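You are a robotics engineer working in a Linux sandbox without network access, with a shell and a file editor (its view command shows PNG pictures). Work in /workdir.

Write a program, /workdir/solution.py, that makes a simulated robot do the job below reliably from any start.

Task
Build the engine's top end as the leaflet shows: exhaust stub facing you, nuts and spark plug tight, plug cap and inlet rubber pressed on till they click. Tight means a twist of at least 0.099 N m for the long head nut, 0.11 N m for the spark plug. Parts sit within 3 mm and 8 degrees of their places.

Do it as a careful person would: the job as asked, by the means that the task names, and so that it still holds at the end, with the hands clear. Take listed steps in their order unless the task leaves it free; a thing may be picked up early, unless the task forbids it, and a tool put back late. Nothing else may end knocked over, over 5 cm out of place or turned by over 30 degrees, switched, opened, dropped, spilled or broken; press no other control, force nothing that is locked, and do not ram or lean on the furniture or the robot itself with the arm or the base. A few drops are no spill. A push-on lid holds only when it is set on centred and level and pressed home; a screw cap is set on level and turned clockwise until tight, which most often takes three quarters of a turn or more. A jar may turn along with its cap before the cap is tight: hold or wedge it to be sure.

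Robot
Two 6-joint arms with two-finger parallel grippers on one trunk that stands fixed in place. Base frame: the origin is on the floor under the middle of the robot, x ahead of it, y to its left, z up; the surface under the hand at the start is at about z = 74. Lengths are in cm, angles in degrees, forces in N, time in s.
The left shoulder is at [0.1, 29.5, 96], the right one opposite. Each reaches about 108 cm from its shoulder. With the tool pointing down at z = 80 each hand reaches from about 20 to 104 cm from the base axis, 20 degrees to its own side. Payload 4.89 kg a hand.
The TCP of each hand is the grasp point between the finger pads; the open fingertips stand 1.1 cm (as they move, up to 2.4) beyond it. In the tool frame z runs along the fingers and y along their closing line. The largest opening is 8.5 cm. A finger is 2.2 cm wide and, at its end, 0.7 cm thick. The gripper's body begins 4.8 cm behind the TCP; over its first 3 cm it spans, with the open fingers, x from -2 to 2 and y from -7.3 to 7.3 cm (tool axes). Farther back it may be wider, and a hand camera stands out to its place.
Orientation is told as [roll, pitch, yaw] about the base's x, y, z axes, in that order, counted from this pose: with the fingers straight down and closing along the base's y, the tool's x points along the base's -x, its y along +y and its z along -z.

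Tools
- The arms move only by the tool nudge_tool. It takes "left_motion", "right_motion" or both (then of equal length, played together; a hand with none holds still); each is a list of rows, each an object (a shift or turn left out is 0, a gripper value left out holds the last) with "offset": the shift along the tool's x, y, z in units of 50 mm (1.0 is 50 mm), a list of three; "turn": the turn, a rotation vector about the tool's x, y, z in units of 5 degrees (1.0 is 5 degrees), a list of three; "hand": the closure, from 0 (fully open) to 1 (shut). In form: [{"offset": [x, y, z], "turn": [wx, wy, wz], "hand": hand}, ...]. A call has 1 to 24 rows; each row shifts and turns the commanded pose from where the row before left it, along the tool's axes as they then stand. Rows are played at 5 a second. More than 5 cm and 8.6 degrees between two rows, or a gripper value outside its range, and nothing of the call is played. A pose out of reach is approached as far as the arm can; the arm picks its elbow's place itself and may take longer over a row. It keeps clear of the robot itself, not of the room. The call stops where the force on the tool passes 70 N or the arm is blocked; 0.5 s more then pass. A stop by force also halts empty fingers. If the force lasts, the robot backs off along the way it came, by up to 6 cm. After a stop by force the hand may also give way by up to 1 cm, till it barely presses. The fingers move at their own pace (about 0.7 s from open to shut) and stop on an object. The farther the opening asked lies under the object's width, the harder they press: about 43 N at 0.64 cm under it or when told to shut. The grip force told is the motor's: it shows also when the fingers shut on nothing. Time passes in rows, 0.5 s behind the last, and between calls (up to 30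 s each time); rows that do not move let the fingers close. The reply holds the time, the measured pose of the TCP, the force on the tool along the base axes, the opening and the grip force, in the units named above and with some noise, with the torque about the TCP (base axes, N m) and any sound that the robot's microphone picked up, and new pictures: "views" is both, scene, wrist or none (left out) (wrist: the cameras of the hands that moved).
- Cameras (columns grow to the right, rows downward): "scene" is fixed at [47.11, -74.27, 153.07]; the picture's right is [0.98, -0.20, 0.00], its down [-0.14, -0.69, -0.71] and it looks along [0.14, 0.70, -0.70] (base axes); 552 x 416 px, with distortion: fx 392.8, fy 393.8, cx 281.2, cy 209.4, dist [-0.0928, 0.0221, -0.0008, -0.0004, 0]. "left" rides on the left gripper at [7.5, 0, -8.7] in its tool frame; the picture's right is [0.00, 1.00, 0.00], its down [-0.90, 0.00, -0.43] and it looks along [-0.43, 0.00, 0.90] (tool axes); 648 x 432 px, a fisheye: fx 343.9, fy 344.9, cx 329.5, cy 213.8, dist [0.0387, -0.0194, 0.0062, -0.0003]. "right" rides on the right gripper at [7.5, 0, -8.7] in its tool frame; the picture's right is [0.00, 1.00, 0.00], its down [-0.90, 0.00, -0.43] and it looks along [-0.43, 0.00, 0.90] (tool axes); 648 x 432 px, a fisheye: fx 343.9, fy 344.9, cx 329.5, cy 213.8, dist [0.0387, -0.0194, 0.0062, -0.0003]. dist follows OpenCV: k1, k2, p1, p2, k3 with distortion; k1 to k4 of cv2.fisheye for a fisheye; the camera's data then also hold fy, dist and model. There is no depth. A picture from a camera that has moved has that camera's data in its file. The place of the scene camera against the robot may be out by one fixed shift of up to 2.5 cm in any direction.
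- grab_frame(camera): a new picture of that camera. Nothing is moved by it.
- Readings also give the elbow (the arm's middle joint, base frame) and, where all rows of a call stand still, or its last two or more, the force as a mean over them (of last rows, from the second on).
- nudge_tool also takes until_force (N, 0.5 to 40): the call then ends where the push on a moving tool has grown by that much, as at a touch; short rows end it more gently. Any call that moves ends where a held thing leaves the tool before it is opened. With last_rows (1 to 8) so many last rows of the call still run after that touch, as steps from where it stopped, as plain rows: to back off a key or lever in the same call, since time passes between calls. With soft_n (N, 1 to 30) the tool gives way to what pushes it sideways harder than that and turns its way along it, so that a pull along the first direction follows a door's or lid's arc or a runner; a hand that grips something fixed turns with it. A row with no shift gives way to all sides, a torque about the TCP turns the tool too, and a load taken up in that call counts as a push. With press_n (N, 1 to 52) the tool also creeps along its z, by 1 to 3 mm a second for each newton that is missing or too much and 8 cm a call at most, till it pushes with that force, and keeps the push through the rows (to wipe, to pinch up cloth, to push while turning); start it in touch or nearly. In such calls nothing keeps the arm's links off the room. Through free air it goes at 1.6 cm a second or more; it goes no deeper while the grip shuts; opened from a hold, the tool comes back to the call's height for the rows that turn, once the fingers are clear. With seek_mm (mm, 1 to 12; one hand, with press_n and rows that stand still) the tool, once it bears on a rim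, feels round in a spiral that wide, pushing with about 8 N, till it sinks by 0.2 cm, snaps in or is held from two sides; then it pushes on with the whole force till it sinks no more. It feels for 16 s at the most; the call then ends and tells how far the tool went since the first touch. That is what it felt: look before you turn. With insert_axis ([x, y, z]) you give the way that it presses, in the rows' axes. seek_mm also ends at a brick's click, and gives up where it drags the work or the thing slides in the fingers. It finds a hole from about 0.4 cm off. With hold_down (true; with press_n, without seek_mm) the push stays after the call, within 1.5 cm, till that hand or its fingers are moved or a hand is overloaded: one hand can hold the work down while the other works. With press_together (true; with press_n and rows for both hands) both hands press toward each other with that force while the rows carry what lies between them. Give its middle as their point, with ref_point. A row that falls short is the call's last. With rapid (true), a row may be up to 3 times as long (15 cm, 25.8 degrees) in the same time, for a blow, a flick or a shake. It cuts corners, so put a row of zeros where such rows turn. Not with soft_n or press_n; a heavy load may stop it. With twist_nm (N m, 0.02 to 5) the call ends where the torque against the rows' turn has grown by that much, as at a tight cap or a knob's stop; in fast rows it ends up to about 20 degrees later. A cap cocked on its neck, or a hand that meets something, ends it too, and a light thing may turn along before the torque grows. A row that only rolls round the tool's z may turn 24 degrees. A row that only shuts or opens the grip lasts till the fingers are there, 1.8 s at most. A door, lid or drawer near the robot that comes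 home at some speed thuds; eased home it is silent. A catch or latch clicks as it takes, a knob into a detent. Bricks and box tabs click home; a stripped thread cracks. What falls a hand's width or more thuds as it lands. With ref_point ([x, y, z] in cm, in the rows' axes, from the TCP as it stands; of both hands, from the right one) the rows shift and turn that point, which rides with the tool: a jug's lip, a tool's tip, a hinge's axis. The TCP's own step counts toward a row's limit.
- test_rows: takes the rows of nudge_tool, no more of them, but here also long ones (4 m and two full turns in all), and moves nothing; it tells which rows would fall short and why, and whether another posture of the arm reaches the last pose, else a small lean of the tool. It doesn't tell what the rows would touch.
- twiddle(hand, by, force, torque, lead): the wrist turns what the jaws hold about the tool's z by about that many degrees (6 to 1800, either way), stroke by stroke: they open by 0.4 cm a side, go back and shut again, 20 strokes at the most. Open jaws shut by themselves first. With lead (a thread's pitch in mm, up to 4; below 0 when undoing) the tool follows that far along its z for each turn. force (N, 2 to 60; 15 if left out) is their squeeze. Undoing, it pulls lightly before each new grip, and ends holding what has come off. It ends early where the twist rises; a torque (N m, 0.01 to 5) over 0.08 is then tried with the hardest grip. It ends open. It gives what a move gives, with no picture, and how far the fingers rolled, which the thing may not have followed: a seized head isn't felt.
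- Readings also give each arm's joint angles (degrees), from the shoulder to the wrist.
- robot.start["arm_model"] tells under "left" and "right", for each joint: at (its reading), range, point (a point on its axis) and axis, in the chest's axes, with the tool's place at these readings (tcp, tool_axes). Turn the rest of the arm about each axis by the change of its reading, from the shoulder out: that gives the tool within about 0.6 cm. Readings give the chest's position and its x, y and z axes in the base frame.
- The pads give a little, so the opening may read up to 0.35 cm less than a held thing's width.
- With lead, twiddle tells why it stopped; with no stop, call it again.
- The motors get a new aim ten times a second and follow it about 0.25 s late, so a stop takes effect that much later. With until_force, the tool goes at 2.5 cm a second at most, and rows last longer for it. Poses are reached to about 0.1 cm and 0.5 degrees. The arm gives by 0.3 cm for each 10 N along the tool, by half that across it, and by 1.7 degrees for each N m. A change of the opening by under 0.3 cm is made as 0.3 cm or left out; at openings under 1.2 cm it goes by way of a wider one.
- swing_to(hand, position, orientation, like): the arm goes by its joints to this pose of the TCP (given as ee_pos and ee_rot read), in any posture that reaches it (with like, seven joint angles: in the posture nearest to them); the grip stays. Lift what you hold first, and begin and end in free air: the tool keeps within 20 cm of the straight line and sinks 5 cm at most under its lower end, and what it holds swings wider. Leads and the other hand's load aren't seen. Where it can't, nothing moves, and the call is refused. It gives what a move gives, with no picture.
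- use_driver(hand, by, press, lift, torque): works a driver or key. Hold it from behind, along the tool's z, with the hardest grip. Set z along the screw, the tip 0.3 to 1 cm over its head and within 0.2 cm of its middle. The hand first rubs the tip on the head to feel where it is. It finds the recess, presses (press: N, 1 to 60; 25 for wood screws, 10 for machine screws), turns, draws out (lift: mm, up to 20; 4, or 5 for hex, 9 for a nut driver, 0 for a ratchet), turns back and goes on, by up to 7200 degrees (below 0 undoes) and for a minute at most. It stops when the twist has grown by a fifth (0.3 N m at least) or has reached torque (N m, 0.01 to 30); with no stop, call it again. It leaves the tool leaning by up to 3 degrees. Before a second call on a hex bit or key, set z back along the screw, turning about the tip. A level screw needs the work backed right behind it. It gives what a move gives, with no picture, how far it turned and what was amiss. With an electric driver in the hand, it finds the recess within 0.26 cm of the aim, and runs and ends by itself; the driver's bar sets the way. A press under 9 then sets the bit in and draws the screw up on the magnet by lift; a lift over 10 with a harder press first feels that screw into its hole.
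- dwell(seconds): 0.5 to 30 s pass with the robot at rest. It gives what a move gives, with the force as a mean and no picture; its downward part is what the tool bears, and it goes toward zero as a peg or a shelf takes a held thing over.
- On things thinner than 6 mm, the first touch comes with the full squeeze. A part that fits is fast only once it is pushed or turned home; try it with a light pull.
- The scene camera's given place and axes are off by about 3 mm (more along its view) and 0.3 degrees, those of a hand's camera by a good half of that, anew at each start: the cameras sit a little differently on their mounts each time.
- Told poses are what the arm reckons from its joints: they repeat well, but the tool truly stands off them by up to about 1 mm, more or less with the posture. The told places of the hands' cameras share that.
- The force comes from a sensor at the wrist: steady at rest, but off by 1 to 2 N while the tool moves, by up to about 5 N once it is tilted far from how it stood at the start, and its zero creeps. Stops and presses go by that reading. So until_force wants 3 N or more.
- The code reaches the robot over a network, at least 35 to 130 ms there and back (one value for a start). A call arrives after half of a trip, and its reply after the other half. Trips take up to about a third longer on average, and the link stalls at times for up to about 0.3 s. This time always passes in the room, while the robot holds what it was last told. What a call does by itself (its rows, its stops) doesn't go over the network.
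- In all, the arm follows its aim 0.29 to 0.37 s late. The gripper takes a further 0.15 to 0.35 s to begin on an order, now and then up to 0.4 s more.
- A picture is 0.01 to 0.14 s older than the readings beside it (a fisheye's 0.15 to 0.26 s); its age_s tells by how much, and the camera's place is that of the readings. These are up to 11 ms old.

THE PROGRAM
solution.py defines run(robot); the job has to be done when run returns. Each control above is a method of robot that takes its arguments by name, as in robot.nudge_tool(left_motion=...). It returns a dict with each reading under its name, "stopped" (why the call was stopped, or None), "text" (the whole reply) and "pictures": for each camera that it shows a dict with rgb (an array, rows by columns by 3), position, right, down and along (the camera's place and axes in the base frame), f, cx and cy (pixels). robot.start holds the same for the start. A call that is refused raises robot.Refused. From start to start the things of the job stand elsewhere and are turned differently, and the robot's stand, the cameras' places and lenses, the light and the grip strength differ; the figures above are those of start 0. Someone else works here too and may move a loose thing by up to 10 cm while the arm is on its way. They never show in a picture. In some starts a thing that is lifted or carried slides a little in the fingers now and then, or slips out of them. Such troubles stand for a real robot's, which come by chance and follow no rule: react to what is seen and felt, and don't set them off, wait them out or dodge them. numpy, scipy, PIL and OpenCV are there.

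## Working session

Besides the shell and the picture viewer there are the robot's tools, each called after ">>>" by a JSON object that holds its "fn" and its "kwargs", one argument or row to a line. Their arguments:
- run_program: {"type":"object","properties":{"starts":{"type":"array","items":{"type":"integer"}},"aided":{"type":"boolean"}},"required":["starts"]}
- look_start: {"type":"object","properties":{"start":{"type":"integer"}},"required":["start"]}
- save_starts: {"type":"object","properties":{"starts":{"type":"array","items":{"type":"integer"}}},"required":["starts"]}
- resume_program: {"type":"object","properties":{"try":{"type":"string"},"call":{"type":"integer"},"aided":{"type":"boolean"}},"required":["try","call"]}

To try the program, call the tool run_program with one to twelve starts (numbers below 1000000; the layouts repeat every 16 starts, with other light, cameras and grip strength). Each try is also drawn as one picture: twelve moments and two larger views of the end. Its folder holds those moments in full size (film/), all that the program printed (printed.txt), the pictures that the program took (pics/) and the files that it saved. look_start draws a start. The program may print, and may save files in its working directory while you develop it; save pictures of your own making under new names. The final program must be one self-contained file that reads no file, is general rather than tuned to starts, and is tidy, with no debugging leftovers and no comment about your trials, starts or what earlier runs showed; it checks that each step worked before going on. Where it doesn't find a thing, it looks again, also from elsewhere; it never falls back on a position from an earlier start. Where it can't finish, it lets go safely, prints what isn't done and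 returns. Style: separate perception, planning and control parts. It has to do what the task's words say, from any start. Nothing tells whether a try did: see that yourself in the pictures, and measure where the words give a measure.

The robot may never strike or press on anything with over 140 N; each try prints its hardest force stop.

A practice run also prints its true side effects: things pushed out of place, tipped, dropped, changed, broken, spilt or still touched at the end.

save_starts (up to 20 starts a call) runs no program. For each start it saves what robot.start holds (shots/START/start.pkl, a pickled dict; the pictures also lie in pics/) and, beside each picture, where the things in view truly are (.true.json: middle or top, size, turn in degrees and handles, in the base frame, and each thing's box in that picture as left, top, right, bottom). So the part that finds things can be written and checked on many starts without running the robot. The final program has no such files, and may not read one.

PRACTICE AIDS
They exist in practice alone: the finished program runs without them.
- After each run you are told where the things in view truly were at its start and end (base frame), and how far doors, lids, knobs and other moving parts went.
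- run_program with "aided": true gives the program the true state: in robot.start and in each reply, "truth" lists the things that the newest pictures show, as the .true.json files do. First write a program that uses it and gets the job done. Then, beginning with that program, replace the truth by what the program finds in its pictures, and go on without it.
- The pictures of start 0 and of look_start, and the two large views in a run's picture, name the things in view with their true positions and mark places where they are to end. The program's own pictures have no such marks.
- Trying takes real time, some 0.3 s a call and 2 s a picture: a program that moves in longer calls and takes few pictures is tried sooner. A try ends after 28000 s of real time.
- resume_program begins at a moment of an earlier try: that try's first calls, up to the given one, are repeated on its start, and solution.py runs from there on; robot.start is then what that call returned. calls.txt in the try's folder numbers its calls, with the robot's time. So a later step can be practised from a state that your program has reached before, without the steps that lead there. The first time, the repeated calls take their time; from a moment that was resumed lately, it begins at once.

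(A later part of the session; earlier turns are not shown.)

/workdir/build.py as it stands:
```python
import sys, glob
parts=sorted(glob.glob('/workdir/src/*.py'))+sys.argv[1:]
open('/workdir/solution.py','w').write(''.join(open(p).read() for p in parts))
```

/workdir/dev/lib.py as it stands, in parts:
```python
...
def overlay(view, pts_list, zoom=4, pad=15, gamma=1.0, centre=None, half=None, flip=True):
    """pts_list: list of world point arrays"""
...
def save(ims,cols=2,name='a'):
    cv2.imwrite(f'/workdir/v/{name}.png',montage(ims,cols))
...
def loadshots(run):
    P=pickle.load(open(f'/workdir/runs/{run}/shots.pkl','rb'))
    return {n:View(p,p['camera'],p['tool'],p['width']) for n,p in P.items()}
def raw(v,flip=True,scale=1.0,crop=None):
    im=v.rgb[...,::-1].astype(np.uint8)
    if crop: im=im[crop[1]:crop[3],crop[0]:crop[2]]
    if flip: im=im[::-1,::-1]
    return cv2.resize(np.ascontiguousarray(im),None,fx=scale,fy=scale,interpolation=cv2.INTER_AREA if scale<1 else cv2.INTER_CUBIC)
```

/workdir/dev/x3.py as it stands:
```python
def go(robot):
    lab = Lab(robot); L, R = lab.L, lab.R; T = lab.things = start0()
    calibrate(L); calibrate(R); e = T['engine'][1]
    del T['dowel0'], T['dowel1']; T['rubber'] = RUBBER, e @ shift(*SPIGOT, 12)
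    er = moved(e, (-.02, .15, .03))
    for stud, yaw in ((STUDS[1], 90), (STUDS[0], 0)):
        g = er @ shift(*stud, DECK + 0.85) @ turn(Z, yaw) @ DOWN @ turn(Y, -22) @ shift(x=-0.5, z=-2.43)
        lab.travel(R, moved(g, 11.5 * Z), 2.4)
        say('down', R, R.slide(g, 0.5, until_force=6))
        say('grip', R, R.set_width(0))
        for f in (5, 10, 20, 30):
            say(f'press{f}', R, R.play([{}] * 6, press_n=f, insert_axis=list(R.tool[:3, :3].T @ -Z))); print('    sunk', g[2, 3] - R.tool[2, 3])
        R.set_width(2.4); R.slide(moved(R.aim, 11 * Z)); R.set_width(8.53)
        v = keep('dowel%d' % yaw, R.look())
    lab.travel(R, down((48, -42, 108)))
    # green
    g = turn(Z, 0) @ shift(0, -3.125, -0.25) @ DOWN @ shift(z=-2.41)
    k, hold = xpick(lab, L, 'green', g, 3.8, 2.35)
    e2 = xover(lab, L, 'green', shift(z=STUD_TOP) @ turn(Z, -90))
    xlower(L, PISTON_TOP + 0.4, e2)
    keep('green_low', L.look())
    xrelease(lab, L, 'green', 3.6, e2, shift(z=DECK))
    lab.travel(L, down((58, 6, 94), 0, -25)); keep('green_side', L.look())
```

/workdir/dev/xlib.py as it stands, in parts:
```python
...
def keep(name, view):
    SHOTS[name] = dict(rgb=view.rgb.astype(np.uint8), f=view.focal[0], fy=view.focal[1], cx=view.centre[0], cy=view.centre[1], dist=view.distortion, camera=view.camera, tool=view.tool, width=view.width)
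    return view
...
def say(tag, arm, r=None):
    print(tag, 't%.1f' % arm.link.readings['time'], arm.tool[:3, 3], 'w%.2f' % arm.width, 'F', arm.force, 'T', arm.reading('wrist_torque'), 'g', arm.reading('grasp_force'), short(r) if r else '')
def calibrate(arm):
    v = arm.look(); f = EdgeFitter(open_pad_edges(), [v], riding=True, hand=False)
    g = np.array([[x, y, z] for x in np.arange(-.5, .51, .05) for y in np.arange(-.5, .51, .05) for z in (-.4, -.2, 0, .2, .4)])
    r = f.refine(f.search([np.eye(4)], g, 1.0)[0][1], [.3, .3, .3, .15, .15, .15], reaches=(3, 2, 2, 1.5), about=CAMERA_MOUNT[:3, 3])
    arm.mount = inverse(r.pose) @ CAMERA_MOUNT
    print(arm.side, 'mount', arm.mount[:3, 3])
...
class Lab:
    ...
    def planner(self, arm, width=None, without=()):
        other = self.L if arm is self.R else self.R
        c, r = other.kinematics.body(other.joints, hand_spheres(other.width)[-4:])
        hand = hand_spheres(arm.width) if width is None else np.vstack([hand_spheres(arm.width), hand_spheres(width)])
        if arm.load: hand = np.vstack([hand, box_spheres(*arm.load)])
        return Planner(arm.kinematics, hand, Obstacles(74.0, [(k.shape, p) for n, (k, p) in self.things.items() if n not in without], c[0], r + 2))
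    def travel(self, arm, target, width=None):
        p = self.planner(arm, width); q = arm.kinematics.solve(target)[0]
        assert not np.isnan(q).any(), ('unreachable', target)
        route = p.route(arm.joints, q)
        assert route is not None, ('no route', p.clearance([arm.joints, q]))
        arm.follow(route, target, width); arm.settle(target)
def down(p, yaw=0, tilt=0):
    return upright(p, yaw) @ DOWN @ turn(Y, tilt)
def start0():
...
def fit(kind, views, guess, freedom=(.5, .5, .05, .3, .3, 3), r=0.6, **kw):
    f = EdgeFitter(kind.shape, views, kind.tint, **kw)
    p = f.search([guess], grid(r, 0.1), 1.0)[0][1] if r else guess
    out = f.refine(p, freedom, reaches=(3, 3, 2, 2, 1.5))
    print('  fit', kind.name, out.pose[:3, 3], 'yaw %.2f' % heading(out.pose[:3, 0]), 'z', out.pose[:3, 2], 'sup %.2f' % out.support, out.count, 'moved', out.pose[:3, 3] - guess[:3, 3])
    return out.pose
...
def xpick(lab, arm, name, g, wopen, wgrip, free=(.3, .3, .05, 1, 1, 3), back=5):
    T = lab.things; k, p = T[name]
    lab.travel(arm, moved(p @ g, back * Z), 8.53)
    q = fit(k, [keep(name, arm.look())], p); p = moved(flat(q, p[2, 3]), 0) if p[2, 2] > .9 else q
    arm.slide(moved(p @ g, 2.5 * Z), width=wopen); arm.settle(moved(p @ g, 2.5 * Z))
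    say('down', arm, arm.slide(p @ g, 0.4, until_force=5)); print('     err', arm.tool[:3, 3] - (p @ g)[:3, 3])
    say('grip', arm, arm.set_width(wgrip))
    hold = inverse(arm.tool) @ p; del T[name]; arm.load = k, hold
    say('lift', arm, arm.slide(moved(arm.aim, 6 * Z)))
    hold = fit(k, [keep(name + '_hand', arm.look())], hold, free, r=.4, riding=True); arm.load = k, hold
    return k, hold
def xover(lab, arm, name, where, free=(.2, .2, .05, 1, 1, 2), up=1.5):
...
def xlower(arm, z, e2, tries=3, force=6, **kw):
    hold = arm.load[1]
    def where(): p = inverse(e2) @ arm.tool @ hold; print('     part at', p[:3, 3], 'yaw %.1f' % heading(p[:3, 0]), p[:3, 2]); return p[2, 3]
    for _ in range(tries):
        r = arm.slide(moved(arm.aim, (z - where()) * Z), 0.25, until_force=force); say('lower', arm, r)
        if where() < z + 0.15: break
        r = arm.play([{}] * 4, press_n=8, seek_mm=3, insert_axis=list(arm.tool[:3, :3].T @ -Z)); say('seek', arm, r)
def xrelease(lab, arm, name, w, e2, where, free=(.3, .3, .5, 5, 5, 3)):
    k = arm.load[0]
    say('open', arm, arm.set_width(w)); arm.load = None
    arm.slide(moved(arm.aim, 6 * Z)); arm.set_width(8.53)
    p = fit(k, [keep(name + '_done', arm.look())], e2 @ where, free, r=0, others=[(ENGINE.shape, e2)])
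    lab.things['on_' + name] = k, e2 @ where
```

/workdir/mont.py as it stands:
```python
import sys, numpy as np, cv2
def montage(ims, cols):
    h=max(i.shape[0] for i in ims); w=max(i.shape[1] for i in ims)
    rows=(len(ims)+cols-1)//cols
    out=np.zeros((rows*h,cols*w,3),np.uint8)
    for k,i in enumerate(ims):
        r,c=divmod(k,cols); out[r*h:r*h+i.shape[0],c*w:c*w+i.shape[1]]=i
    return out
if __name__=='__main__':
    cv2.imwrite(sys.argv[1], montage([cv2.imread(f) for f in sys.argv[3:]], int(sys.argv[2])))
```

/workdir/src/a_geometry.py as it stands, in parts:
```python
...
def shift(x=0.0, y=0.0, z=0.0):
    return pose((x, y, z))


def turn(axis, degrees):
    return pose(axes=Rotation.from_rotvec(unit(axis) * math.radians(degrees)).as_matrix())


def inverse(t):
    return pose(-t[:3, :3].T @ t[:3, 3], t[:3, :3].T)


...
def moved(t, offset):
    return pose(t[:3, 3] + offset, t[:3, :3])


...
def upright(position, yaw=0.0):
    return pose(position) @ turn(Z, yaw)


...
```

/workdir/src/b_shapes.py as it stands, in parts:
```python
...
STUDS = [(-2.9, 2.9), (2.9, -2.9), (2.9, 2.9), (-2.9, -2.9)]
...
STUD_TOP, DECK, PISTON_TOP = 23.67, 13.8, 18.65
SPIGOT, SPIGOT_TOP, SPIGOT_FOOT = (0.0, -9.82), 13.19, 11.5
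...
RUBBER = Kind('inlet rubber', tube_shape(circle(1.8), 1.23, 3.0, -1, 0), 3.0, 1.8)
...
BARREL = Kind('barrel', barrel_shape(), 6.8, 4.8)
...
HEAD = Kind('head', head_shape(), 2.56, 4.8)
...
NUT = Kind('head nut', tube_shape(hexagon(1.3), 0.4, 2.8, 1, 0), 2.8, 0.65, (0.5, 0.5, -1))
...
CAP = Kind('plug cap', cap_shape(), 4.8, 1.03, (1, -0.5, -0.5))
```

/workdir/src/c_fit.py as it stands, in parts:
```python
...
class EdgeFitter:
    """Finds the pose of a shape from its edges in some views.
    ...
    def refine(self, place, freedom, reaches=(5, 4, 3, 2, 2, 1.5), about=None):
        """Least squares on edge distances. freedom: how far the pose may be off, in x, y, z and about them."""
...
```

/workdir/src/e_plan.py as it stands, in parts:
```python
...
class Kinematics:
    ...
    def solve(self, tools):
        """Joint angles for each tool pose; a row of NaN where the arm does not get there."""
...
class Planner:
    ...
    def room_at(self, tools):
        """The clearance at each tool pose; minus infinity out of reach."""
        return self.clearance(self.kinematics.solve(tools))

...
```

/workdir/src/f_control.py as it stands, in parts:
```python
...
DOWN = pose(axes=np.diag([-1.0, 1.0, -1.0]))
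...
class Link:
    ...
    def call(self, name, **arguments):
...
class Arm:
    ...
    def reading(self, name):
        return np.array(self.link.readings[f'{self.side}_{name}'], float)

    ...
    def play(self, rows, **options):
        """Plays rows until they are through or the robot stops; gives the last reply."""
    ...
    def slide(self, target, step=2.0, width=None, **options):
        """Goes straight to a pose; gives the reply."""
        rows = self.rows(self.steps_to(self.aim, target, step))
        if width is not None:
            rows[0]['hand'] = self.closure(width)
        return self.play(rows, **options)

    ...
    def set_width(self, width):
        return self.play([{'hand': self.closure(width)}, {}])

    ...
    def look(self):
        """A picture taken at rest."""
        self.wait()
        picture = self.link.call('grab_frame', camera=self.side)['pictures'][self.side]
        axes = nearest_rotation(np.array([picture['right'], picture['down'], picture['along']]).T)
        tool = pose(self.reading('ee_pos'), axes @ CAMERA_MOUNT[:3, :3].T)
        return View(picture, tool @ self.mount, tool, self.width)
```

>>> {"fn": "resume_program", "kwargs": {
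  "try": "007_start0",
  "call": 123
}}

```text
start 0: the program ran to its end; ended at 305 s after 60 calls; force stops 0; side effects: none; picture: runs/010_start0/film.png
truly, at the start (base frame, cm): green base gasket middle [76.5, 23.3, 75.8], turned -76.0 degrees; copper head gasket middle [73.1, 36.9, 75.8], turned -76.0 degrees; cylinder barrel middle [54.4, 16.9, 77.4], turned -113.0 degrees; cylinder head middle [55.7, 35.2, 75.3], turned 46.0 degrees; dowel sleeve middle [78.3, -27.1, 75.7], turned 19.0 degrees; dowel sleeve middle [45.9, -21.7, 74.8], turned 155.0 degrees; head washer middle [67.4, -27.7, 75.8], turned -82.0 degrees; head washer middle [68.2, -33.2, 75.8], turned -82.0 degrees; head washer middle [69.0, -38.6, 75.8], turned -82.0 degrees; head washer middle [69.8, -44.1, 75.8], turned -82.0 degrees; long head nut middle [50.8, -21.2, 74.6], turned 38.0 degrees; long head nut middle [78.8, -5.7, 74.6], turned -177.0 degrees; long head nut middle [56.9, -8.5, 74.6], turned 151.0 degrees; long head nut middle [83.3, -4.0, 74.6], turned 151.0 degrees; spark plug middle [60.9, 2.5, 75.0], turned 165.0 degrees; red plug cap middle [59.4, -40.5, 75.9], turned -47.0 degrees
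truly, at the end (base frame, cm): green base gasket middle [76.5, 23.4, 75.8], turned -76.0 degrees; copper head gasket middle [73.1, 36.9, 75.8], turned -76.0 degrees; cylinder barrel middle [54.4, 16.9, 77.4], turned -113.0 degrees; cylinder head middle [55.7, 35.2, 75.3], turned 46.0 degrees; dowel sleeve middle [72.4, 0.1, 88.1], turned 102.0 degrees; dowel sleeve middle [66.6, 5.9, 88.4], turned 112.0 degrees; head washer middle [67.4, -27.7, 75.8], turned -82.0 degrees; head washer middle [68.2, -33.2, 75.8], turned -82.0 degrees; head washer middle [69.0, -38.6, 75.8], turned -82.0 degrees; head washer middle [69.8, -44.1, 75.8], turned -82.0 degrees; long head nut middle [50.8, -21.2, 74.6], turned 38.0 degrees; long head nut middle [78.8, -5.7, 74.6], turned -177.0 degrees; long head nut middle [56.9, -8.5, 74.6], turned 151.0 degrees; long head nut middle [83.3, -4.0, 74.6], turned 151.0 degrees; spark plug middle [60.9, 2.5, 75.0], turned 165.0 degrees; red plug cap middle [59.4, -40.5, 75.9], turned -82.0 degrees
.2 -2.3  1.2] T [-0.02  0.13  0.09] g 0.1 
grip t204.6 [72.31 -0.45 91.18] w1.15 F [1.5 0.6 0.1] T [0.01 0.22 0.06] g 43.0 
press5 t206.6 [72.31 -0.46 91.18] w1.15 F [-0.1 -0.1  4.2] T [0.05 0.16 0.03] g 42.0 
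    sunk -0.05963993669475087
press10 t208.7 [72.31 -0.46 91.18] w1.15 F [-1.2 -0.3  9.9] T [0.01 0.21 0.02] g 43.0 
    sunk -0.05963993669475087
press20 t210.7 [72.36 -0.46 91.1 ] w1.15 F [-1.1 -1.3 18.5] T [0.1  0.24 0.06] g 42.8 
    sunk 0.020360063305261633
press30 t212.7 [72.35 -0.47 91.05] w1.15 F [-4.2 -2.6 30.8] T [ 0.21  0.21 -0.01] g 43.0 
    sunk 0.07036006330525879
down t234.0 [65.97  6.03 94.13] w2.41 F [-1.5 -0.8  0.2] T [ 0.1  -0.16  0.08] g 0.2 stopped in row 20 (right hand): TOUCH
grip t235.8 [66.08  5.98 94.17] w0.76 F [-1.5  3.1  0.9] T [ 0.24 -0.36  0.13] g 42.9 
press5 t237.8 [66.08  5.98 94.17] w0.76 F [-2.2  0.7  4.6] T [-0.13 -0.33  0.06] g 43.4 
    sunk -3.0496399366947458
press10 t239.9 [66.08  5.98 94.17] w0.76 F [-3.2 -0.9  9.9] T [ 0.25 -0.29  0.11] g 41.9 
    sunk -3.0496399366947458
press20 t241.9 [66.07  5.98 94.16] w0.76 F [-3.7 -1.4 18.7] T [ 0.14 -0.2   0.13] g 42.8 
    sunk -3.0396399366947406
press30 t244.0 [66.06  5.98 94.16] w0.76 F [-4.6 -2.6 29.3] T [ 0.05 -0.19  0.1 ] g 42.6 
    sunk -3.0396399366947406
  fit green gasket [76.505 23.245 75.698] yaw 13.83 z [ 0.001 -0.     1.   ] sup 0.97 313 moved [ 0.005 -0.055 -0.002]
down t268.7 [77.3  20.19 77.9 ] w3.82 F [ 0.9 -0.2  0.4] T [ 0.01  0.12 -0.01] g 0.0 
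     err [ 0.048 -0.021  0.04 ]
grip t270.5 [77.29 20.19 77.89] w2.41 F [ 0.5 -0.1  0.5] T [-0.01  0.06 -0.01] g 0.1 
lift t271.9 [77.25 20.22 83.86] w2.41 F [ 0.4  0.  -0.7] T [ 0.01  0.04 -0.02] g 0.1 
  fit green gasket [-0.352  3.632  2.194] yaw 179.90 z [-0.004  0.003 -1.   ] sup 0.13 211 moved [-0.387  0.481 -0.002]
  fit crankcase [69.455  2.881 74.013] yaw -0.08 z [0.    0.001 1.   ] sup 0.79 351 moved [ 0.005 -0.019  0.013]
  fit green gasket [-0.369  3.695  2.194] yaw -179.58 z [-0.004  0.002 -1.   ] sup 0.10 210 moved [-0.018  0.063  0.   ]
     err [ 0.037  0.028 -0.   ]
     part at [ 0.045  0.024 23.984] yaw -90.0 [-0.004  0.001  1.   ]
lower t290.6 [65.8   3.25 95.18] w2.41 F [ 0.  -0.4  0.8] T [ 0.04 -0.01 -0.01] g 0.0 
     part at [ 0.047 -0.003 18.994] yaw -90.0 [-0.004  0.001  1.   ]
open t293.4 [65.8   3.25 95.19] w3.60 F [ 0.2 -0.7  0.8] T [0.09 0.03 0.  ] g 0.0 
  fit green gasket [69.409  2.908 87.755] yaw -0.20 z [ 0.007 -0.003  1.   ] sup 0.19 214 moved [-0.051  0.019 -0.058]
```

```bash
cd /workdir && grep -n "" runs/010_start0/calls.txt | sed -n '150,168p' | cut -c1-60 | tr '\n' ';'; python3 -c "
exec(open('dev/lib.py').read())
V=loadshots('010_start0')
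save([raw(V[n],scale=.8) for n in ('green','green_hand')]+[overlay(V['green_side'],[],3,centre=(69.45,2.9,88),half=np.array([86,57]),gamma=.8)],3)
"
```

```text
150:150 248.5 s nudge_tool;151:151 250.7 s nudge_tool;152:152 251.9 s dwell;153:153 252.0 s grab_frame;154:154 256.7 s nudge_tool;155:155 257.9 s nudge_tool;156:156 259.2 s nudge_tool;157:157 263.2 s nudge_tool;158:158 264.4 s dwell;159:159 264.5 s grab_frame;160:160 266.4 s nudge_tool;161:161 268.7 s nudge_tool;162:162 270.5 s nudge_tool;163:163 271.9 s nudge_tool;164:164 273.1 s dwell;165:165 273.2 s grab_frame;166:166 279.5 s nudge_tool;167:167 280.9 s nudge_tool;168:168 282.1 s nudge_tool;
```

View /workdir/v/a.png

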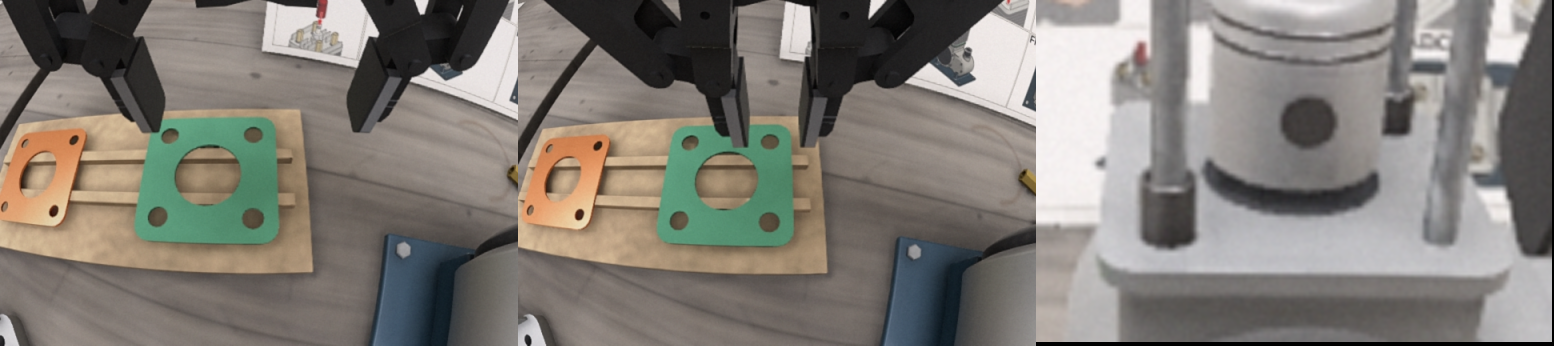

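```bash
cd /workdir && python3 - <<'E'
s=open('dev/x3.py').read()
s=s.replace("for stud, yaw in ((STUDS[1], 90), (STUDS[0], 0)):","for stud, yaw in ((STUDS[0], -45),):")
s=s.replace("g, 3.8, 2.35)","g, 3.8, (2.1, 1.8, 1.5, 0))")
s=s.replace("lab.travel(R, moved(g, 11.5 * Z), 2.4)","lab.travel(R, moved(g, 11.5 * Z), 2.4); print(lab.planner(R).room_at([moved(g, h * Z) for h in range(10)]))")
open('dev/x3.py','w').write(s)
s=open('dev/xlib.py').read()
s=s.replace("""    say('grip', arm, arm.set_width(wgrip))
    hold = inverse(arm.tool) @ p; del T[name]""","""    for w in np.atleast_1d(wgrip):
        say('grip', arm, arm.set_width(w))
        if arm.reading('grasp_force') > 10: break
    hold = inverse(arm.tool) @ p; del T[name]""")
open('dev/xlib.py','w').write(s)
E
python3 build.py dev/xlib.py dev/x3.py
```

```text
(no output)
```

>>> {"fn": "resume_program", "kwargs": {
  "try": "007_start0",
  "call": 123
}}

```text
start 0: the program ran to its end; ended at 272 s after 44 calls; force stops 0; side effects: none; picture: runs/011_start0/film.png
truly, at the start (base frame, cm): green base gasket middle [76.5, 23.3, 75.8], turned -76.0 degrees; copper head gasket middle [73.1, 36.9, 75.8], turned -76.0 degrees; cylinder barrel middle [54.4, 16.9, 77.4], turned -113.0 degrees; cylinder head middle [55.7, 35.2, 75.3], turned 46.0 degrees; dowel sleeve middle [78.3, -27.1, 75.7], turned 19.0 degrees; dowel sleeve middle [45.9, -21.7, 74.8], turned 155.0 degrees; head washer middle [67.4, -27.7, 75.8], turned -82.0 degrees; head washer middle [68.2, -33.2, 75.8], turned -82.0 degrees; head washer middle [69.0, -38.6, 75.8], turned -82.0 degrees; head washer middle [69.8, -44.1, 75.8], turned -82.0 degrees; long head nut middle [50.8, -21.2, 74.6], turned 38.0 degrees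; long head nut middle [78.8, -5.7, 74.6], turned -177.0 degrees; long head nut middle [56.9, -8.5, 74.6], turned 151.0 degrees; long head nut middle [83.3, -4.0, 74.6], turned 151.0 degrees; spark plug middle [60.9, 2.5, 75.0], turned 165.0 degrees; red plug cap middle [59.4, -40.5, 75.9], turned -47.0 degrees
truly, at the end (base frame, cm): green base gasket middle [69.5, 3.0, 87.9], turned -180.0 degrees; copper head gasket middle [73.1, 36.9, 75.8], turned -76.0 degrees; cylinder barrel middle [54.4, 16.9, 77.4], turned -113.0 degrees; cylinder head middle [55.7, 35.2, 75.3], turned 46.0 degrees; dowel sleeve middle [72.4, 0.1, 88.2], turned 101.0 degrees; dowel sleeve middle [66.6, 5.9, 88.1], turned 112.0 degrees; head washer middle [67.4, -27.7, 75.8], turned -82.0 degrees; head washer middle [68.2, -33.2, 75.8], turned -82.0 degrees; head washer middle [69.0, -38.6, 75.8], turned -82.0 degrees; head washer middle [69.8, -44.1, 75.8], turned -82.0 degrees; long head nut middle [50.8, -21.2, 74.6], turned 38.0 degrees; long head nut middle [78.8, -5.7, 74.6], turned -177.0 degrees; long head nut middle [56.9, -8.5, 74.6], turned 151.0 degrees; long head nut middle [83.3, -4.0, 74.6], turned 151.0 degrees; spark plug middle [60.9, 2.5, 75.0], turned 165.0 degrees; red plug cap middle [59.4, -40.5, 75.9], turned -82.0 degrees
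left mount [ 7.512  0.054 -8.534]
right mount [ 7.707  0.126 -8.739]
[0.226 0.495 0.614 0.513 0.654 0.548 0.405 0.598 0.654 0.762]
down t202.1 [66.2   6.28 91.14] w2.41 F [-0.7 -0.7  0.6] T [ 0.08 -0.06  0.1 ] g 0.1 
grip t204.0 [66.2   6.27 91.14] w1.12 F [-0.7 -1.   0.7] T [ 0.11 -0.06  0.11] g 42.8 
press5 t206.0 [66.19  6.27 91.14] w1.12 F [-1.5 -1.5  4.7] T [ 0.09 -0.07  0.12] g 42.7 
    sunk -0.01963993669474462
press10 t208.1 [66.19  6.28 91.13] w1.12 F [-1.9 -2.5  9.9] T [ 0.06 -0.02  0.11] g 42.9 
    sunk -0.009639936694739504
press20 t210.1 [66.18  6.33 90.98] w1.12 F [-1.1 -4.1 17.5] T [ 0.05 -0.11  0.16] g 42.7 
    sunk 0.14036006330525197
press30 t212.1 [66.21  6.34 90.55] w1.12 F [-3.4 -7.3 28.5] T [ 0.02 -0.04  0.15] g 43.0 
    sunk 0.5703600633052588
  fit green gasket [76.483 23.215 75.694] yaw 13.80 z [-0.001  0.     1.   ] sup 0.98 313 moved [-0.017 -0.085 -0.006]
down t236.8 [77.29 20.21 77.86] w3.85 F [0.4 0.2 0.7] T [-0.04  0.03 -0.01] g 0.1 
     err [0.061 0.03  0.   ]
grip t238.5 [77.28 20.22 77.85] w2.23 F [0.7 0.  0.5] T [-0.02  0.09 -0.02] g 41.5 
lift t239.9 [77.26 20.21 83.86] w2.23 F [ 0.8 -0.4 -0.4] T [ 0.04  0.13 -0.01] g 41.0 
  fit green gasket [0.035 3.267 2.156] yaw -179.93 z [ 0.004 -0.01  -1.   ] sup 0.89 205 moved [-0.019  0.154  0.027]
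  fit crankcase [69.479  2.897 74.036] yaw -0.03 z [-0.001 -0.001  1.   ] sup 0.80 314 moved [ 0.029 -0.003  0.036]
  fit green gasket [0.043 3.267 2.152] yaw 179.99 z [ 0.005 -0.012 -1.   ] sup 0.83 205 moved [ 0.008  0.    -0.004]
     err [ 0.01   0.011 -0.033]
     part at [ 0.007 -0.002 23.933] yaw -90.3 [ 0.001 -0.001  1.   ]
lower t257.4 [66.2   2.79 95.36] w2.23 F [0.7 0.2 0.4] T [-0.06  0.1  -0.01] g 40.8 
     part at [-0.026 -0.043 19.133] yaw -90.3 [ 0.001 -0.003  1.   ]
open t260.4 [66.2   2.79 95.36] w3.60 F [0.7 0.3 0.9] T [-0.06  0.11  0.  ] g 0.1 
  fit green gasket [69.482  2.871 87.797] yaw 0.08 z [-0.005 -0.002  1.   ] sup 0.91 234 moved [ 0.011 -0.012 -0.039]
```

```bash
cd /workdir && cat > dev/x4.py <<'E'
def go(robot):
    lab = Lab(robot); L, R = lab.L, lab.R; T = lab.things = start0()
    calibrate(L); calibrate(R); e = T['engine'][1]
    del T['dowel0'], T['dowel1'], T['green']; T['rubber'] = RUBBER, e @ shift(*SPIGOT, 12)
    g = turn(Z, -90) @ shift(0, -3.3, 6.8 - 1.5) @ DOWN @ shift(z=-2.37)
    g = shift(0, 3.3, 6.8 - 1.5) @ DOWN @ shift(z=-2.37)
    k, hold = xpick(lab, L, 'barrel', g, 4.4, 0)
    e2 = xover(lab, L, 'barrel', shift(z=STUD_TOP))
    xlower(L, DECK + 0.1, e2, force=8)
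    say('press', L, L.play([{}] * 6, press_n=15)); print((inverse(e2) @ L.tool @ L.load[1])[:3, 3])
    xrelease(lab, L, 'barrel', 4.4, e2, shift(z=DECK + .2))
    g = shift(0, 3.05, -0.15) @ DOWN @ shift(z=-2.42)
    k, hold = xpick(lab, L, 'copper', g, 3.4, 0)
    e2 = xover(lab, L, 'copper', shift(z=STUD_TOP))
    xlower(L, 21.0, e2, force=4)
    xrelease(lab, L, 'copper', 3.2, e2, shift(z=20.8))
    T['head'] = HEAD, T['head'][1] @ turn(Z, 180)
    g = shift(0, 0, 1.45) @ DOWN @ shift(z=-2.4)
    k, hold = xpick(lab, L, 'head', g, 4.2, 0)
    e2 = xover(lab, L, 'head', shift(z=STUD_TOP))
    xlower(L, 20.9, e2, force=6)
    say('press', L, L.play([{}] * 6, press_n=15)); print((inverse(e2) @ L.tool @ L.load[1])[:3, 3])
    xrelease(lab, L, 'head', 4.2, e2, shift(z=21.0))
    lab.travel(L, down((58, 6, 100), 0, -25)); keep('head_side', L.look())
    lab.travel(L, down((48, 42, 108)))
    for i, stud in enumerate(STUDS):
        g = turn(Z, 98.3) @ shift(0, 0, -0.0) @ DOWN @ shift(z=-2.44)
        g = turn(Z, 98.3) @ shift(0, 0, -0.15) @ DOWN @ shift(z=-2.44)
        k, hold = xpick(lab, R, f'washer{i}', g, 3.0, 0, free=(.3, .05, .05, 1, 1, 0))
        e2 = xover(lab, R, f'washer{i}', shift(*stud, STUD_TOP) @ turn(Z, -8.3), free=(.2, .05, .05, 1, 1, 0))
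        xlower(R, 22.4, e2, force=4)
        xrelease(lab, R, f'washer{i}', 2.6, e2, shift(*stud, 22.2), free=(.2, .2, .5, 3, 3, 0))
E
python3 build.py dev/xlib.py dev/x4.py; cat > pr.sh <<'E'
#!/bin/bash
d=$(ls -d /workdir/runs/* | tail -1); [ -n "$1" ] && d=$(ls -d /workdir/runs/$1*)
cut -c1-${2:-250} $d/printed.txt
E
chmod +x pr.sh
```

```text
(no output)
```

>>> {"fn": "resume_program", "kwargs": {
  "try": "011_start0",
  "call": 167
}}

```text
start 0: the program ran to its end; ended at 599 s after 174 calls; force stops 0; side effects: none; picture: runs/012_start0/film.png
truly, at the start (base frame, cm): green base gasket middle [76.5, 23.3, 75.8], turned -76.0 degrees; copper head gasket middle [73.1, 36.9, 75.8], turned -76.0 degrees; cylinder barrel middle [54.4, 16.9, 77.4], turned -113.0 degrees; cylinder head middle [55.7, 35.2, 75.3], turned 46.0 degrees; dowel sleeve middle [78.3, -27.1, 75.7], turned 19.0 degrees; dowel sleeve middle [45.9, -21.7, 74.8], turned 155.0 degrees; head washer middle [67.4, -27.7, 75.8], turned -82.0 degrees; head washer middle [68.2, -33.2, 75.8], turned -82.0 degrees; head washer middle [69.0, -38.6, 75.8], turned -82.0 degrees; head washer middle [69.8, -44.1, 75.8], turned -82.0 degrees; long head nut middle [50.8, -21.2, 74.6], turned 38.0 degrees; long head nut middle [78.8, -5.7, 74.6], turned -177.0 degrees; long head nut middle [56.9, -8.5, 74.6], turned 151.0 degrees; long head nut middle [83.3, -4.0, 74.6], turned 151.0 degrees; spark plug middle [60.9, 2.5, 75.0], turned 165.0 degrees; red plug cap middle [59.4, -40.5, 75.9], turned -47.0 degrees
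truly, at the end (base frame, cm): green base gasket middle [69.5, 3.0, 87.9], turned 180.0 degrees; cylinder barrel middle [68.2, 3.0, 91.4], turned -91.0 degrees; cylinder head middle [69.5, 2.9, 96.3], turned 91.0 degrees; head washer middle [66.6, 5.8, 96.3], turned -90.0 degrees; head washer middle [72.4, 0.1, 96.3], turned -89.0 degrees; head washer middle [72.4, 5.9, 96.3], turned -89.0 degrees; head washer middle [66.6, 0.1, 96.3], turned -86.0 degrees; long head nut middle [50.8, -21.2, 74.6], turned 38.0 degrees; long head nut middle [78.8, -5.7, 74.6], turned -177.0 degrees; long head nut middle [56.9, -8.5, 74.6], turned 151.0 degrees; long head nut middle [83.3, -4.0, 74.6], turned 151.0 degrees; spark plug middle [60.9, 2.5, 75.0], turned 165.0 degrees; red plug cap middle [51.4, -41.8, 75.0], turned -168.0 degrees; inlet rubber middle [69.5, -6.8, 87.5], turned -100.0 degrees; leaflet middle [100.8, 2.4, 87.3], turned -88.0 degrees; gasket rest middle [74.8, 30.1, 74.8], turned -76.0 degrees
  0.2] T [0.07 0.05 0.01] g 42.4 stopped in row 4 (right hand): TOUCH
     part at [ 2.895  2.901 23.751] yaw -8.6 [0.001 0.001 1.   ]
seek t551.7 [72.34  5.9  98.73] w1.55 F [ 0.  -0.5  2. ] T [0.05 0.03 0.03] g 43.0 the right tool went since the first touch: [0.01, 0.13, -1.21] | stopped in row 4 (right hand): it sank and bears again, or is held from two sides; the commanded pose is now the measured one
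     part at [ 2.915  2.993 22.551] yaw -8.6 [0.005 0.005 1.   ]
lower t552.7 [72.34  5.9  98.73] w1.55 F [ 0.2 -0.9  4.9] T [0.1  0.07 0.03] g 42.9 
     part at [ 2.915  2.993 22.551] yaw -8.6 [0.005 0.005 1.   ]
seek t558.1 [72.38  5.99 98.73] w1.55 F [ 0.1 -0.9  0.9] T [0.02 0.03 0.01] g 43.1 the right tool went since the first touch: [0.01, 0.09, 0.01] | stopped in row 4 (right hand): it sank and bears again, or is held from two sides; the commanded pose is now the measured one
     part at [ 2.951  3.071 22.55 ] yaw -8.6 [0.006 0.01  1.   ]
lower t559.1 [72.38  5.99 98.72] w1.55 F [-0.2 -0.7  3.7] T [0.06 0.02 0.02] g 42.8 
     part at [ 2.951  3.075 22.54 ] yaw -8.6 [0.006 0.008 1.   ]
open t560.8 [72.39  6.01 98.7 ] w2.63 F [ 1.1 -0.4  3.5] T [0.1  0.01 0.  ] g 0.2 
  fit washer [72.265  5.75  96.626] yaw 0.26 z [-0.    -0.038  0.999] sup 0.71 87 moved [-0.072 -0.12   0.513]
  fit washer [ 69.79  -44.014  75.698] yaw 0.02 z [ 0. -0.  1.] sup 1.00 96 moved [-0.01   0.086 -0.002]
down t577.3 [ 69.85 -44.02  77.97] w2.99 F [-0.3 -0.5  0.4] T [ 0.07 -0.05  0.02] g 0.0 
     err [ 0.06  -0.006 -0.02 ]
grip t579.2 [ 69.85 -44.01  77.97] w1.55 F [-0.1 -0.6  0.5] T [ 0.09 -0.02  0.03] g 42.7 
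lift t580.6 [ 69.8  -44.01  83.95] w1.55 F [ 0.6  0.  -0.6] T [ 0.01  0.09 -0.01] g 43.1 
  fit washer [-0.067 -0.008  2.268] yaw -81.62 z [ 0.004  0.004 -1.   ] sup 1.00 66 moved [-0.058 -0.056 -0.002]
  fit crankcase [69.446  3.046 74.028] yaw 0.08 z [-0.001  0.001  1.   ] sup 0.73 418 moved [-0.004  0.146  0.028]
  fit washer [-0.077 -0.006  2.272] yaw -81.62 z [ 0.003  0.003 -1.   ] sup 1.00 66 moved [-0.01   0.002  0.004]
     err [ 0.016 -0.007  0.018]
     part at [-2.878 -2.909 23.988] yaw -8.5 [-0.002  0.001  1.   ]
lower t592.6 [66.54  0.1  98.73] w1.55 F [ 0.4 -0.1  1.4] T [0.02 0.03 0.02] g 42.7 
     part at [-2.889 -2.903 22.428] yaw -8.5 [-0.002 -0.001  1.   ]
open t594.2 [66.52  0.09 98.68] w2.63 F [ 0.2  0.4 -0.3] T [-0.06  0.04  0.02] g 0.1 
  fit washer [66.559  0.23  96.033] yaw 0.07 z [0.005 0.006 1.   ] sup 0.90 82 moved [ 0.024  0.059 -0.197]
```

```bash
cd /workdir && ./pr.sh 012 200 | sed -n 1,88p | grep -v "^     err" | sed 's/stopped in row [0-9]* (\(left\|right\) hand): //; s/; the commanded.*//'
```

```text
left mount [ 7.534  0.056 -8.566]
right mount [ 7.706  0.123 -8.736]
  fit barrel [55.572 16.334 74.039] yaw -23.05 z [-0.001  0.001  1.   ] sup 0.91 481 moved [-0.028 -0.026  0.039]
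down t285.8 [56.88 19.38 81.61] w4.39 F [ 0.7 -0.1  1. ] T [0.02 0.08 0.  ] g 0.1 
grip t287.7 [56.87 19.38 81.61] w2.77 F [-0.4 -0.6  0.9] T [ 0.05 -0.18 -0.07] g 42.9 
lift t289.1 [56.85 19.34 87.65] w2.77 F [-0.2 -0.2 -6.3] T [ 0.2  -0.14 -0.01] g 42.3 
  fit barrel [-0.004 -3.417  7.546] yaw 179.96 z [ 0.004 -0.004 -1.   ] sup 0.70 366 moved [ 0.016 -0.106 -0.064]
  fit crankcase [69.462  2.817 73.957] yaw -0.11 z [-0.001  0.001  1.   ] sup 0.58 266 moved [ 0.012 -0.083 -0.043]
  fit barrel [-0.001 -3.412  7.545] yaw 179.96 z [ 0.004 -0.004 -1.   ] sup 0.71 366 moved [ 0.003  0.005 -0.001]
     part at [ 0.006 -0.055 24.028] yaw 0.0 [-0.003  0.003  1.   ]
lower t308.2 [69.48  6.33 96.54] w2.77 F [ 0.5  0.  -3.4] T [ 0.09 -0.02 -0.01] g 43.1 TOUCH
     part at [ 0.041 -0.003 15.08 ] yaw -0.1 [-0.004  0.007  1.   ]
seek t321.4 [69.41  6.47 95.67] w2.77 F [ 0.2 -0.8 -1.1] T [ 0.36  0.15 -0.03] g 42.5 the left tool went since the first touch: [-0.05, 0.14, -0.87] | it sank and bears a
     part at [-0.05   0.007 14.272] yaw -0.4 [-0.004  0.024  1.   ]
lower t323.0 [69.43  6.48 95.64] w2.77 F [ 0.8 -1.1 -2.9] T [ 0.33  0.09 -0.04] g 42.9 TOUCH
     part at [-0.056  0.004 14.249] yaw -0.3 [-0.001  0.026  1.   ]
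seek t340.4 [69.42  6.46 95.61] w2.77 F [12.4 -6.1 -0.9] T [ 0.31 -0.01  0.44] g 43.0 the left tool went since the first touch: [-0.04, -0.01, -0.02]
     part at [-0.106 -0.016 14.219] yaw 0.1 [0.008 0.026 1.   ]
lower t341.6 [69.42  6.46 95.61] w2.77 F [11.7 -4.   3. ] T [ 0.06 -0.28  0.31] g 42.8 
     part at [-0.106 -0.016 14.219] yaw 0.1 [0.008 0.026 1.   ]
seek t345.6 [69.69  6.35 95.63] w2.77 F [ 0.1  0.  -4.6] T [ 0.24 -0.01  0.02] g 43.4 the left tool went since the first touch: [0.28, -0.1, 0.0] | it sank and bears agai
press t347.6 [69.66  6.34 95.61] w2.77 F [-3.1  0.3  8.5] T [ 0.35 -0.04  0.02] g 42.9 
[-0.114 -0.061 14.19 ]
open t350.2 [69.66  6.35 95.62] w4.43 F [ 0.1 -0.2  0.2] T [ 0.02  0.02 -0.01] g 0.1 
  fit barrel [69.446  2.827 88.057] yaw -1.64 z [-0.002 -0.004  1.   ] sup 0.87 431 moved [ 0.003 -0.002  0.1  ]
  fit copper gasket [73.102 36.822 75.719] yaw 13.81 z [-0.001  0.     1.   ] sup 0.95 303 moved [ 0.002 -0.078  0.019]
down t369.7 [72.34 39.78 77.95] w3.46 F [0.3 0.  1. ] T [-0.02  0.05  0.  ] g 0.0 
grip t371.6 [72.34 39.78 77.95] w1.94 F [0.4 0.  1.4] T [-0.01  0.05 -0.01] g 42.4 
lift t373.0 [72.36 39.78 83.98] w1.94 F [ 0.7 -0.4 -0.4] T [ 0.08  0.09 -0.02] g 42.8 
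  fit copper gasket [-0.035 -3.029  2.24 ] yaw -179.89 z [ 0.006 -0.    -1.   ] sup 0.88 192 moved [-0.006  0.018 -0.021]
  fit crankcase [69.505  2.805 73.954] yaw -0.19 z [-0.002  0.001  1.   ] sup 0.60 341 moved [ 0.055 -0.095 -0.046]
  fit copper gasket [-0.042 -3.027  2.242] yaw -179.85 z [ 0.004  0.002 -1.   ] sup 0.89 192 moved [-0.007  0.002  0.002]
     part at [-0.032 -0.022 23.924] yaw 0.0 [0.005 0.001 1.   ]
lower t386.7 [69.39  5.87 97.27] w1.94 F [ 0.6 -0.5  0.7] T [ 0.08  0.09 -0.01] g 42.6 
     part at [-0.048  0.011 21.074] yaw 0.0 [0.005 0.001 1.   ]
open t388.3 [69.4   5.87 97.25] w3.24 F [ 0.4 -0.3  1.3] T [ 0.03  0.06 -0.01] g 0.1 
  fit copper gasket [69.421  2.86  94.857] yaw -0.05 z [0.001 0.002 1.   ] sup 0.90 261 moved [-0.043  0.029  0.102]
  fit head [55.695 35.151 74.035] yaw -43.79 z [-0.    -0.001  1.   ] sup 0.87 683 moved [-0.015  0.011  0.035]
down t406.9 [55.74 35.16 77.84] w4.21 F [0.3 0.  1. ] T [-0.01  0.05 -0.01] g 0.1 
grip t408.8 [55.73 35.16 77.84] w2.81 F [-1.1  0.   3. ] T [-0.09  0.14 -0.02] g 43.0 
lift t410.2 [55.68 35.17 83.8 ] w2.81 F [-0.5  0.4 -2.5] T [-0.06 -0.06 -0.03] g 42.4 
  fit head [0.02  0.001 3.79 ] yaw 179.89 z [ 0.012 -0.001 -1.   ] sup 0.86 525 moved [ 0.014  0.038 -0.05 ]
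  fit crankcase [69.478  2.834 74.005] yaw -0.18 z [-0.001  0.     1.   ] sup 0.58 292 moved [ 0.028 -0.066  0.005]
  fit head [0.012 0.002 3.788] yaw 179.90 z [ 0.012 -0.    -1.   ] sup 0.87 524 moved [-0.008  0.001 -0.002]
     part at [-0.028 -0.027 23.967] yaw 0.1 [-0.003 -0.002  1.   ]
lower t425.7 [69.47  2.83 98.84] w2.81 F [-0.4  0.3  2.9] T [-0.01  0.03  0.02] g 43.2 
     part at [-0.033 -0.004 21.047] yaw 0.1 [-0.005 -0.001  1.   ]
press t427.7 [69.47  2.83 98.84] w2.81 F [-0.9  0.8 13.1] T [0.04 0.14 0.01] g 43.4 
[-0.033 -0.004 21.047]
open t430.2 [69.47  2.83 98.84] w4.25 F [ 0.3 -0.5  1. ] T [0.07 0.03 0.  ] g 0.2 
  fit head [69.431  2.825 95.05 ] yaw -0.00 z [-0.001 -0.002  1.   ] sup 0.85 640 moved [-0.034 -0.01   0.045]
  fit washer [ 67.405 -27.674  75.701] yaw 0.03 z [ 0. -0.  1.] sup 1.00 96 moved [0.005 0.026 0.001]
down t459.6 [ 67.42 -27.69  77.99] w3.02 F [ 0.8 -0.1  0.1] T [0.   0.11 0.02] g 0.1 
grip t461.2 [ 67.42 -27.69  78.  ] w1.55 F [ 0.7 -0.9  0.3] T [0.1  0.09 0.03] g 42.5 
lift t462.6 [ 67.39 -27.7   84.01] w1.55 F [ 0.6  0.  -0.9] T [0.   0.09 0.  ] g 43.0 
  fit washer [-0.037 -0.002  2.301] yaw -81.63 z [-0.003  0.    -1.   ] sup 1.00 66 moved [-0.023 -0.015  0.001]
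  fit crankcase [69.448  2.968 73.859] yaw -0.10 z [-0.     0.001  1.   ] sup 0.56 167 moved [-0.002  0.068 -0.141]
  fit washer [-0.047 -0.008  2.31 ] yaw -81.63 z [-0.008 -0.    -1.   ] sup 1.00 66 moved [-0.01  -0.006  0.009]
     part at [-2.89   2.93  23.924] yaw -8.4 [0.003 0.004 1.   ]
lower t476.7 [66.51  5.87 98.7 ] w1.55 F [0.7 0.4 3. ] T [0.03 0.11 0.03] g 42.9 
     part at [-2.93   2.941 22.534] yaw -8.4 [0.003 0.004 1.   ]
open t478.4 [66.52  5.85 98.65] w2.66 F [-1.4  0.4  2.9] T [0.02 0.04 0.01] g 0.0 
  fit washer [66.573  6.016 96.036] yaw -0.11 z [0.011 0.008 1.   ] sup 0.82 79 moved [ 0.029  0.132 -0.02 ]
  fit washer [ 68.205 -33.121  75.7  ] yaw -0.01 z [-0. -0.  1.] sup 1.00 96 moved [ 0.005  0.079 -0.   ]
down t494.4 [ 68.21 -33.11  77.97] w3.02 F [ 0.1 -0.7  0.3] T [0.1  0.03 0.03] g 0.0 
grip t496.2 [ 68.22 -33.11  77.97] w1.55 F [0.5 0.  0.5] T [-0.01  0.08  0.02] g 42.6 
lift t497.7 [ 68.24 -33.12  83.97] w1.55 F [-0.1 -0.4 -0.2] T [0.06 0.   0.01] g 42.6 
  fit washer [-0.012 -0.005  2.274] yaw -81.59 z [-0.004  0.004 -1.   ] sup 1.00 66 moved [-0.021 -0.013  0.004]
  fit crankcase [69.432  3.03  74.042] yaw 0.03 z [-0.     0.001  1.   ] sup 0.68 438 moved [-0.018  0.13   0.042]
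  fit washer [-0.024 -0.01   2.28 ] yaw -81.59 z [-0.005  0.005 -1.   ] sup 1.00 66 moved [-0.013 -0.005  0.005]
     part at [ 2.923 -2.935 24.036] yaw -8.3 [ 0.001 -0.002  1.   ]
lower t511.7 [72.35  0.13 98.75] w1.55 F [0.4 0.6 0.8] T [-0.09  0.05  0.03] g 42.8 
     part at [ 2.927 -2.874 22.426] yaw -8.3 [-0.001 -0.002  1.   ]
open t513.3 [72.35  0.13 98.75] w2.66 F [0.2 0.6 0.3] T [-0.09  0.02  0.03] g 0.1 
  fit washer [72.31   0.226 96.06 ] yaw 0.02 z [0.003 0.017 1.   ] sup 0.80 76 moved [-0.015  0.082 -0.185]
  fit washer [ 69.01  -38.579  75.699] yaw -0.04 z [ 0. -0.  1.] sup 1.00 96 moved [ 0.01   0.021 -0.001]
down t531.7 [ 69.02 -38.58  77.95] w2.99 F [0.4 0.7 0.4] T [-0.11  0.05  0.03] g 0.0 
```

```bash
cd /workdir && ./pr.sh 012 200 | sed -n 89,97p; cat >> dev/xlib.py <<'E'
def assembled(T):
    e = T['engine'][1]
    for n in ('dowel0', 'dowel1', 'green', 'barrel', 'copper', 'head', 'washer0', 'washer1', 'washer2', 'washer3'): del T[n]
    T['rubber'] = RUBBER, e @ shift(*SPIGOT, 12)
    T['on_barrel'] = BARREL, e @ shift(z=14); T['on_head'] = HEAD, e @ shift(z=21)
    return e
def rod_grasp(along, angle, depth):
    """tool z makes `angle` with the part's -z; the axis point at height `along` lies `depth` short of the fingertips"""
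    return shift(z=along) @ DOWN @ turn(Y, angle) @ shift(z=depth - 2.44)
def head_fit(lab, v, others=()):
    return fit(HEAD, [v], lab.things['on_head'][1], (.2, .2, .2, .2, .2, 1), r=.3, others=others) @ shift(z=-21)
E
cat > dev/x5.py <<'E'
def go(robot):
    lab = Lab(robot); L, R = lab.L, lab.R; T = lab.things = start0()
    calibrate(L); calibrate(R); e = assembled(T)
    T['cap'] = CAP, upright((51.4, -41.8, 75.03), -78) @ turn(Y, 90) @ shift(z=-2.4)
    k, p = T['nut0']
    g = rod_grasp(2.2, 90, 0.5)
    if (p @ g)[2, 2] > 0: p = p @ turn(Z, 180)
    if np.isnan(R.kinematics.solve(p @ g)).any(): print('unreach')
    T['nut0'] = k, p
    k, hold = xpick(lab, R, 'nut0', g, 3.0, 0, free=(.3, .05, .1, 2, 2, 2))
    print(hold)
    stud = STUDS[3]
    for a in range(0, 360, 15):
        t = e @ shift(*stud, STUD_TOP + 1.5) @ turn(Z, a) @ inverse(hold)
        if t[0, 2] > 0.98: break
    where = shift(*stud, STUD_TOP) @ turn(Z, a)
    e2 = xover(lab, R, 'nut0', where, free=(.1, .05, .1, 2, 2, 2))
    head_fit(lab, R.look(), [(k.shape, R.tool @ hold)])
    xlower(R, 22.4, e2, tries=1, force=4)
    print((inverse(e2) @ R.tool @ R.load[1])[:3, 3])
    keep('nut_low', R.look())
    say('open', R, R.set_width(2.8)); R.load = None
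    R.slide(R.aim @ shift(z=-4)); R.set_width(8.53); keep('nut_free', R.look())
    lab.travel(R, e @ shift(*stud, 30) @ DOWN @ shift(z=-2.44), 8.53)
    v = keep('nut_top', R.look()); e2 = head_fit(lab, v)
    p = max((EdgeFitter(NUT.shape, [v], NUT.tint).refine(e2 @ shift(*stud, z) @ turn(Z, a), (.05, .05, .4, 3, 3, 15)) for z in (22.4, 22.8, 23.2, 23.6) for a in (0, 20, 40)), key=lambda f: f.support)
    print('nut', (inverse(e2) @ p.pose), p.support); p = inverse(e2) @ p.pose
    g = e2 @ shift(*stud, max(p[2, 3] + 1.4, 24.9)) @ DOWN @ shift(z=-2.44)
    R.slide(moved(g, 3 * Z), width=2.6); say('down', R, R.slide(g, 0.4, until_force=5))
    for i in range(3):
        r = lab.link.call('twiddle', hand='right', by=720, force=15, torque=0.15, lead=1.25); say('twiddle', R, r); print(R.reading('ee_rot'), [k for k in r if not k.startswith(('left', 'right'))])
        if r['stopped']: break
    R.aim = R.tool
    R.slide(moved(R.aim, 5 * Z)); R.set_width(8.53); keep('nut_end', R.look())
E
python3 build.py dev/xlib.py dev/x5.py
```

```text
grip t533.5 [ 69.02 -38.58  77.96] w1.55 F [0.6 0.4 1.2] T [-0.05  0.08  0.03] g 42.9 
lift t534.9 [ 68.93 -38.56  83.98] w1.55 F [ 0.6 -0.1 -0.1] T [0.01 0.08 0.01] g 42.8 
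  fit washer [-0.057 -0.002  2.258] yaw -81.66 z [-0.001 -0.005 -1.   ] sup 1.00 66 moved [-0.059 -0.02  -0.002]
  fit crankcase [69.493  2.955 73.909] yaw 0.27 z [-0.002  0.     1.   ] sup 0.53 173 moved [ 0.043  0.055 -0.091]
  fit washer [-0.063 -0.007  2.265] yaw -81.66 z [-0.005 -0.004 -1.   ] sup 1.00 66 moved [-0.006 -0.004  0.007]
     err [ 0.006 -0.056 -0.049]
     part at [ 2.909  2.841 23.921] yaw -8.6 [-0.001  0.001  1.   ]
lower t547.3 [72.31  5.8  99.93] w1.55 F [-0.1 -0.2  0.2] T [0.07 0.05 0.01] g 42.4 stopped in row 4 (right hand): TOUCH
     part at [ 2.895  2.901 23.751] yaw -8.6 [0.001 0.001 1.   ]
```

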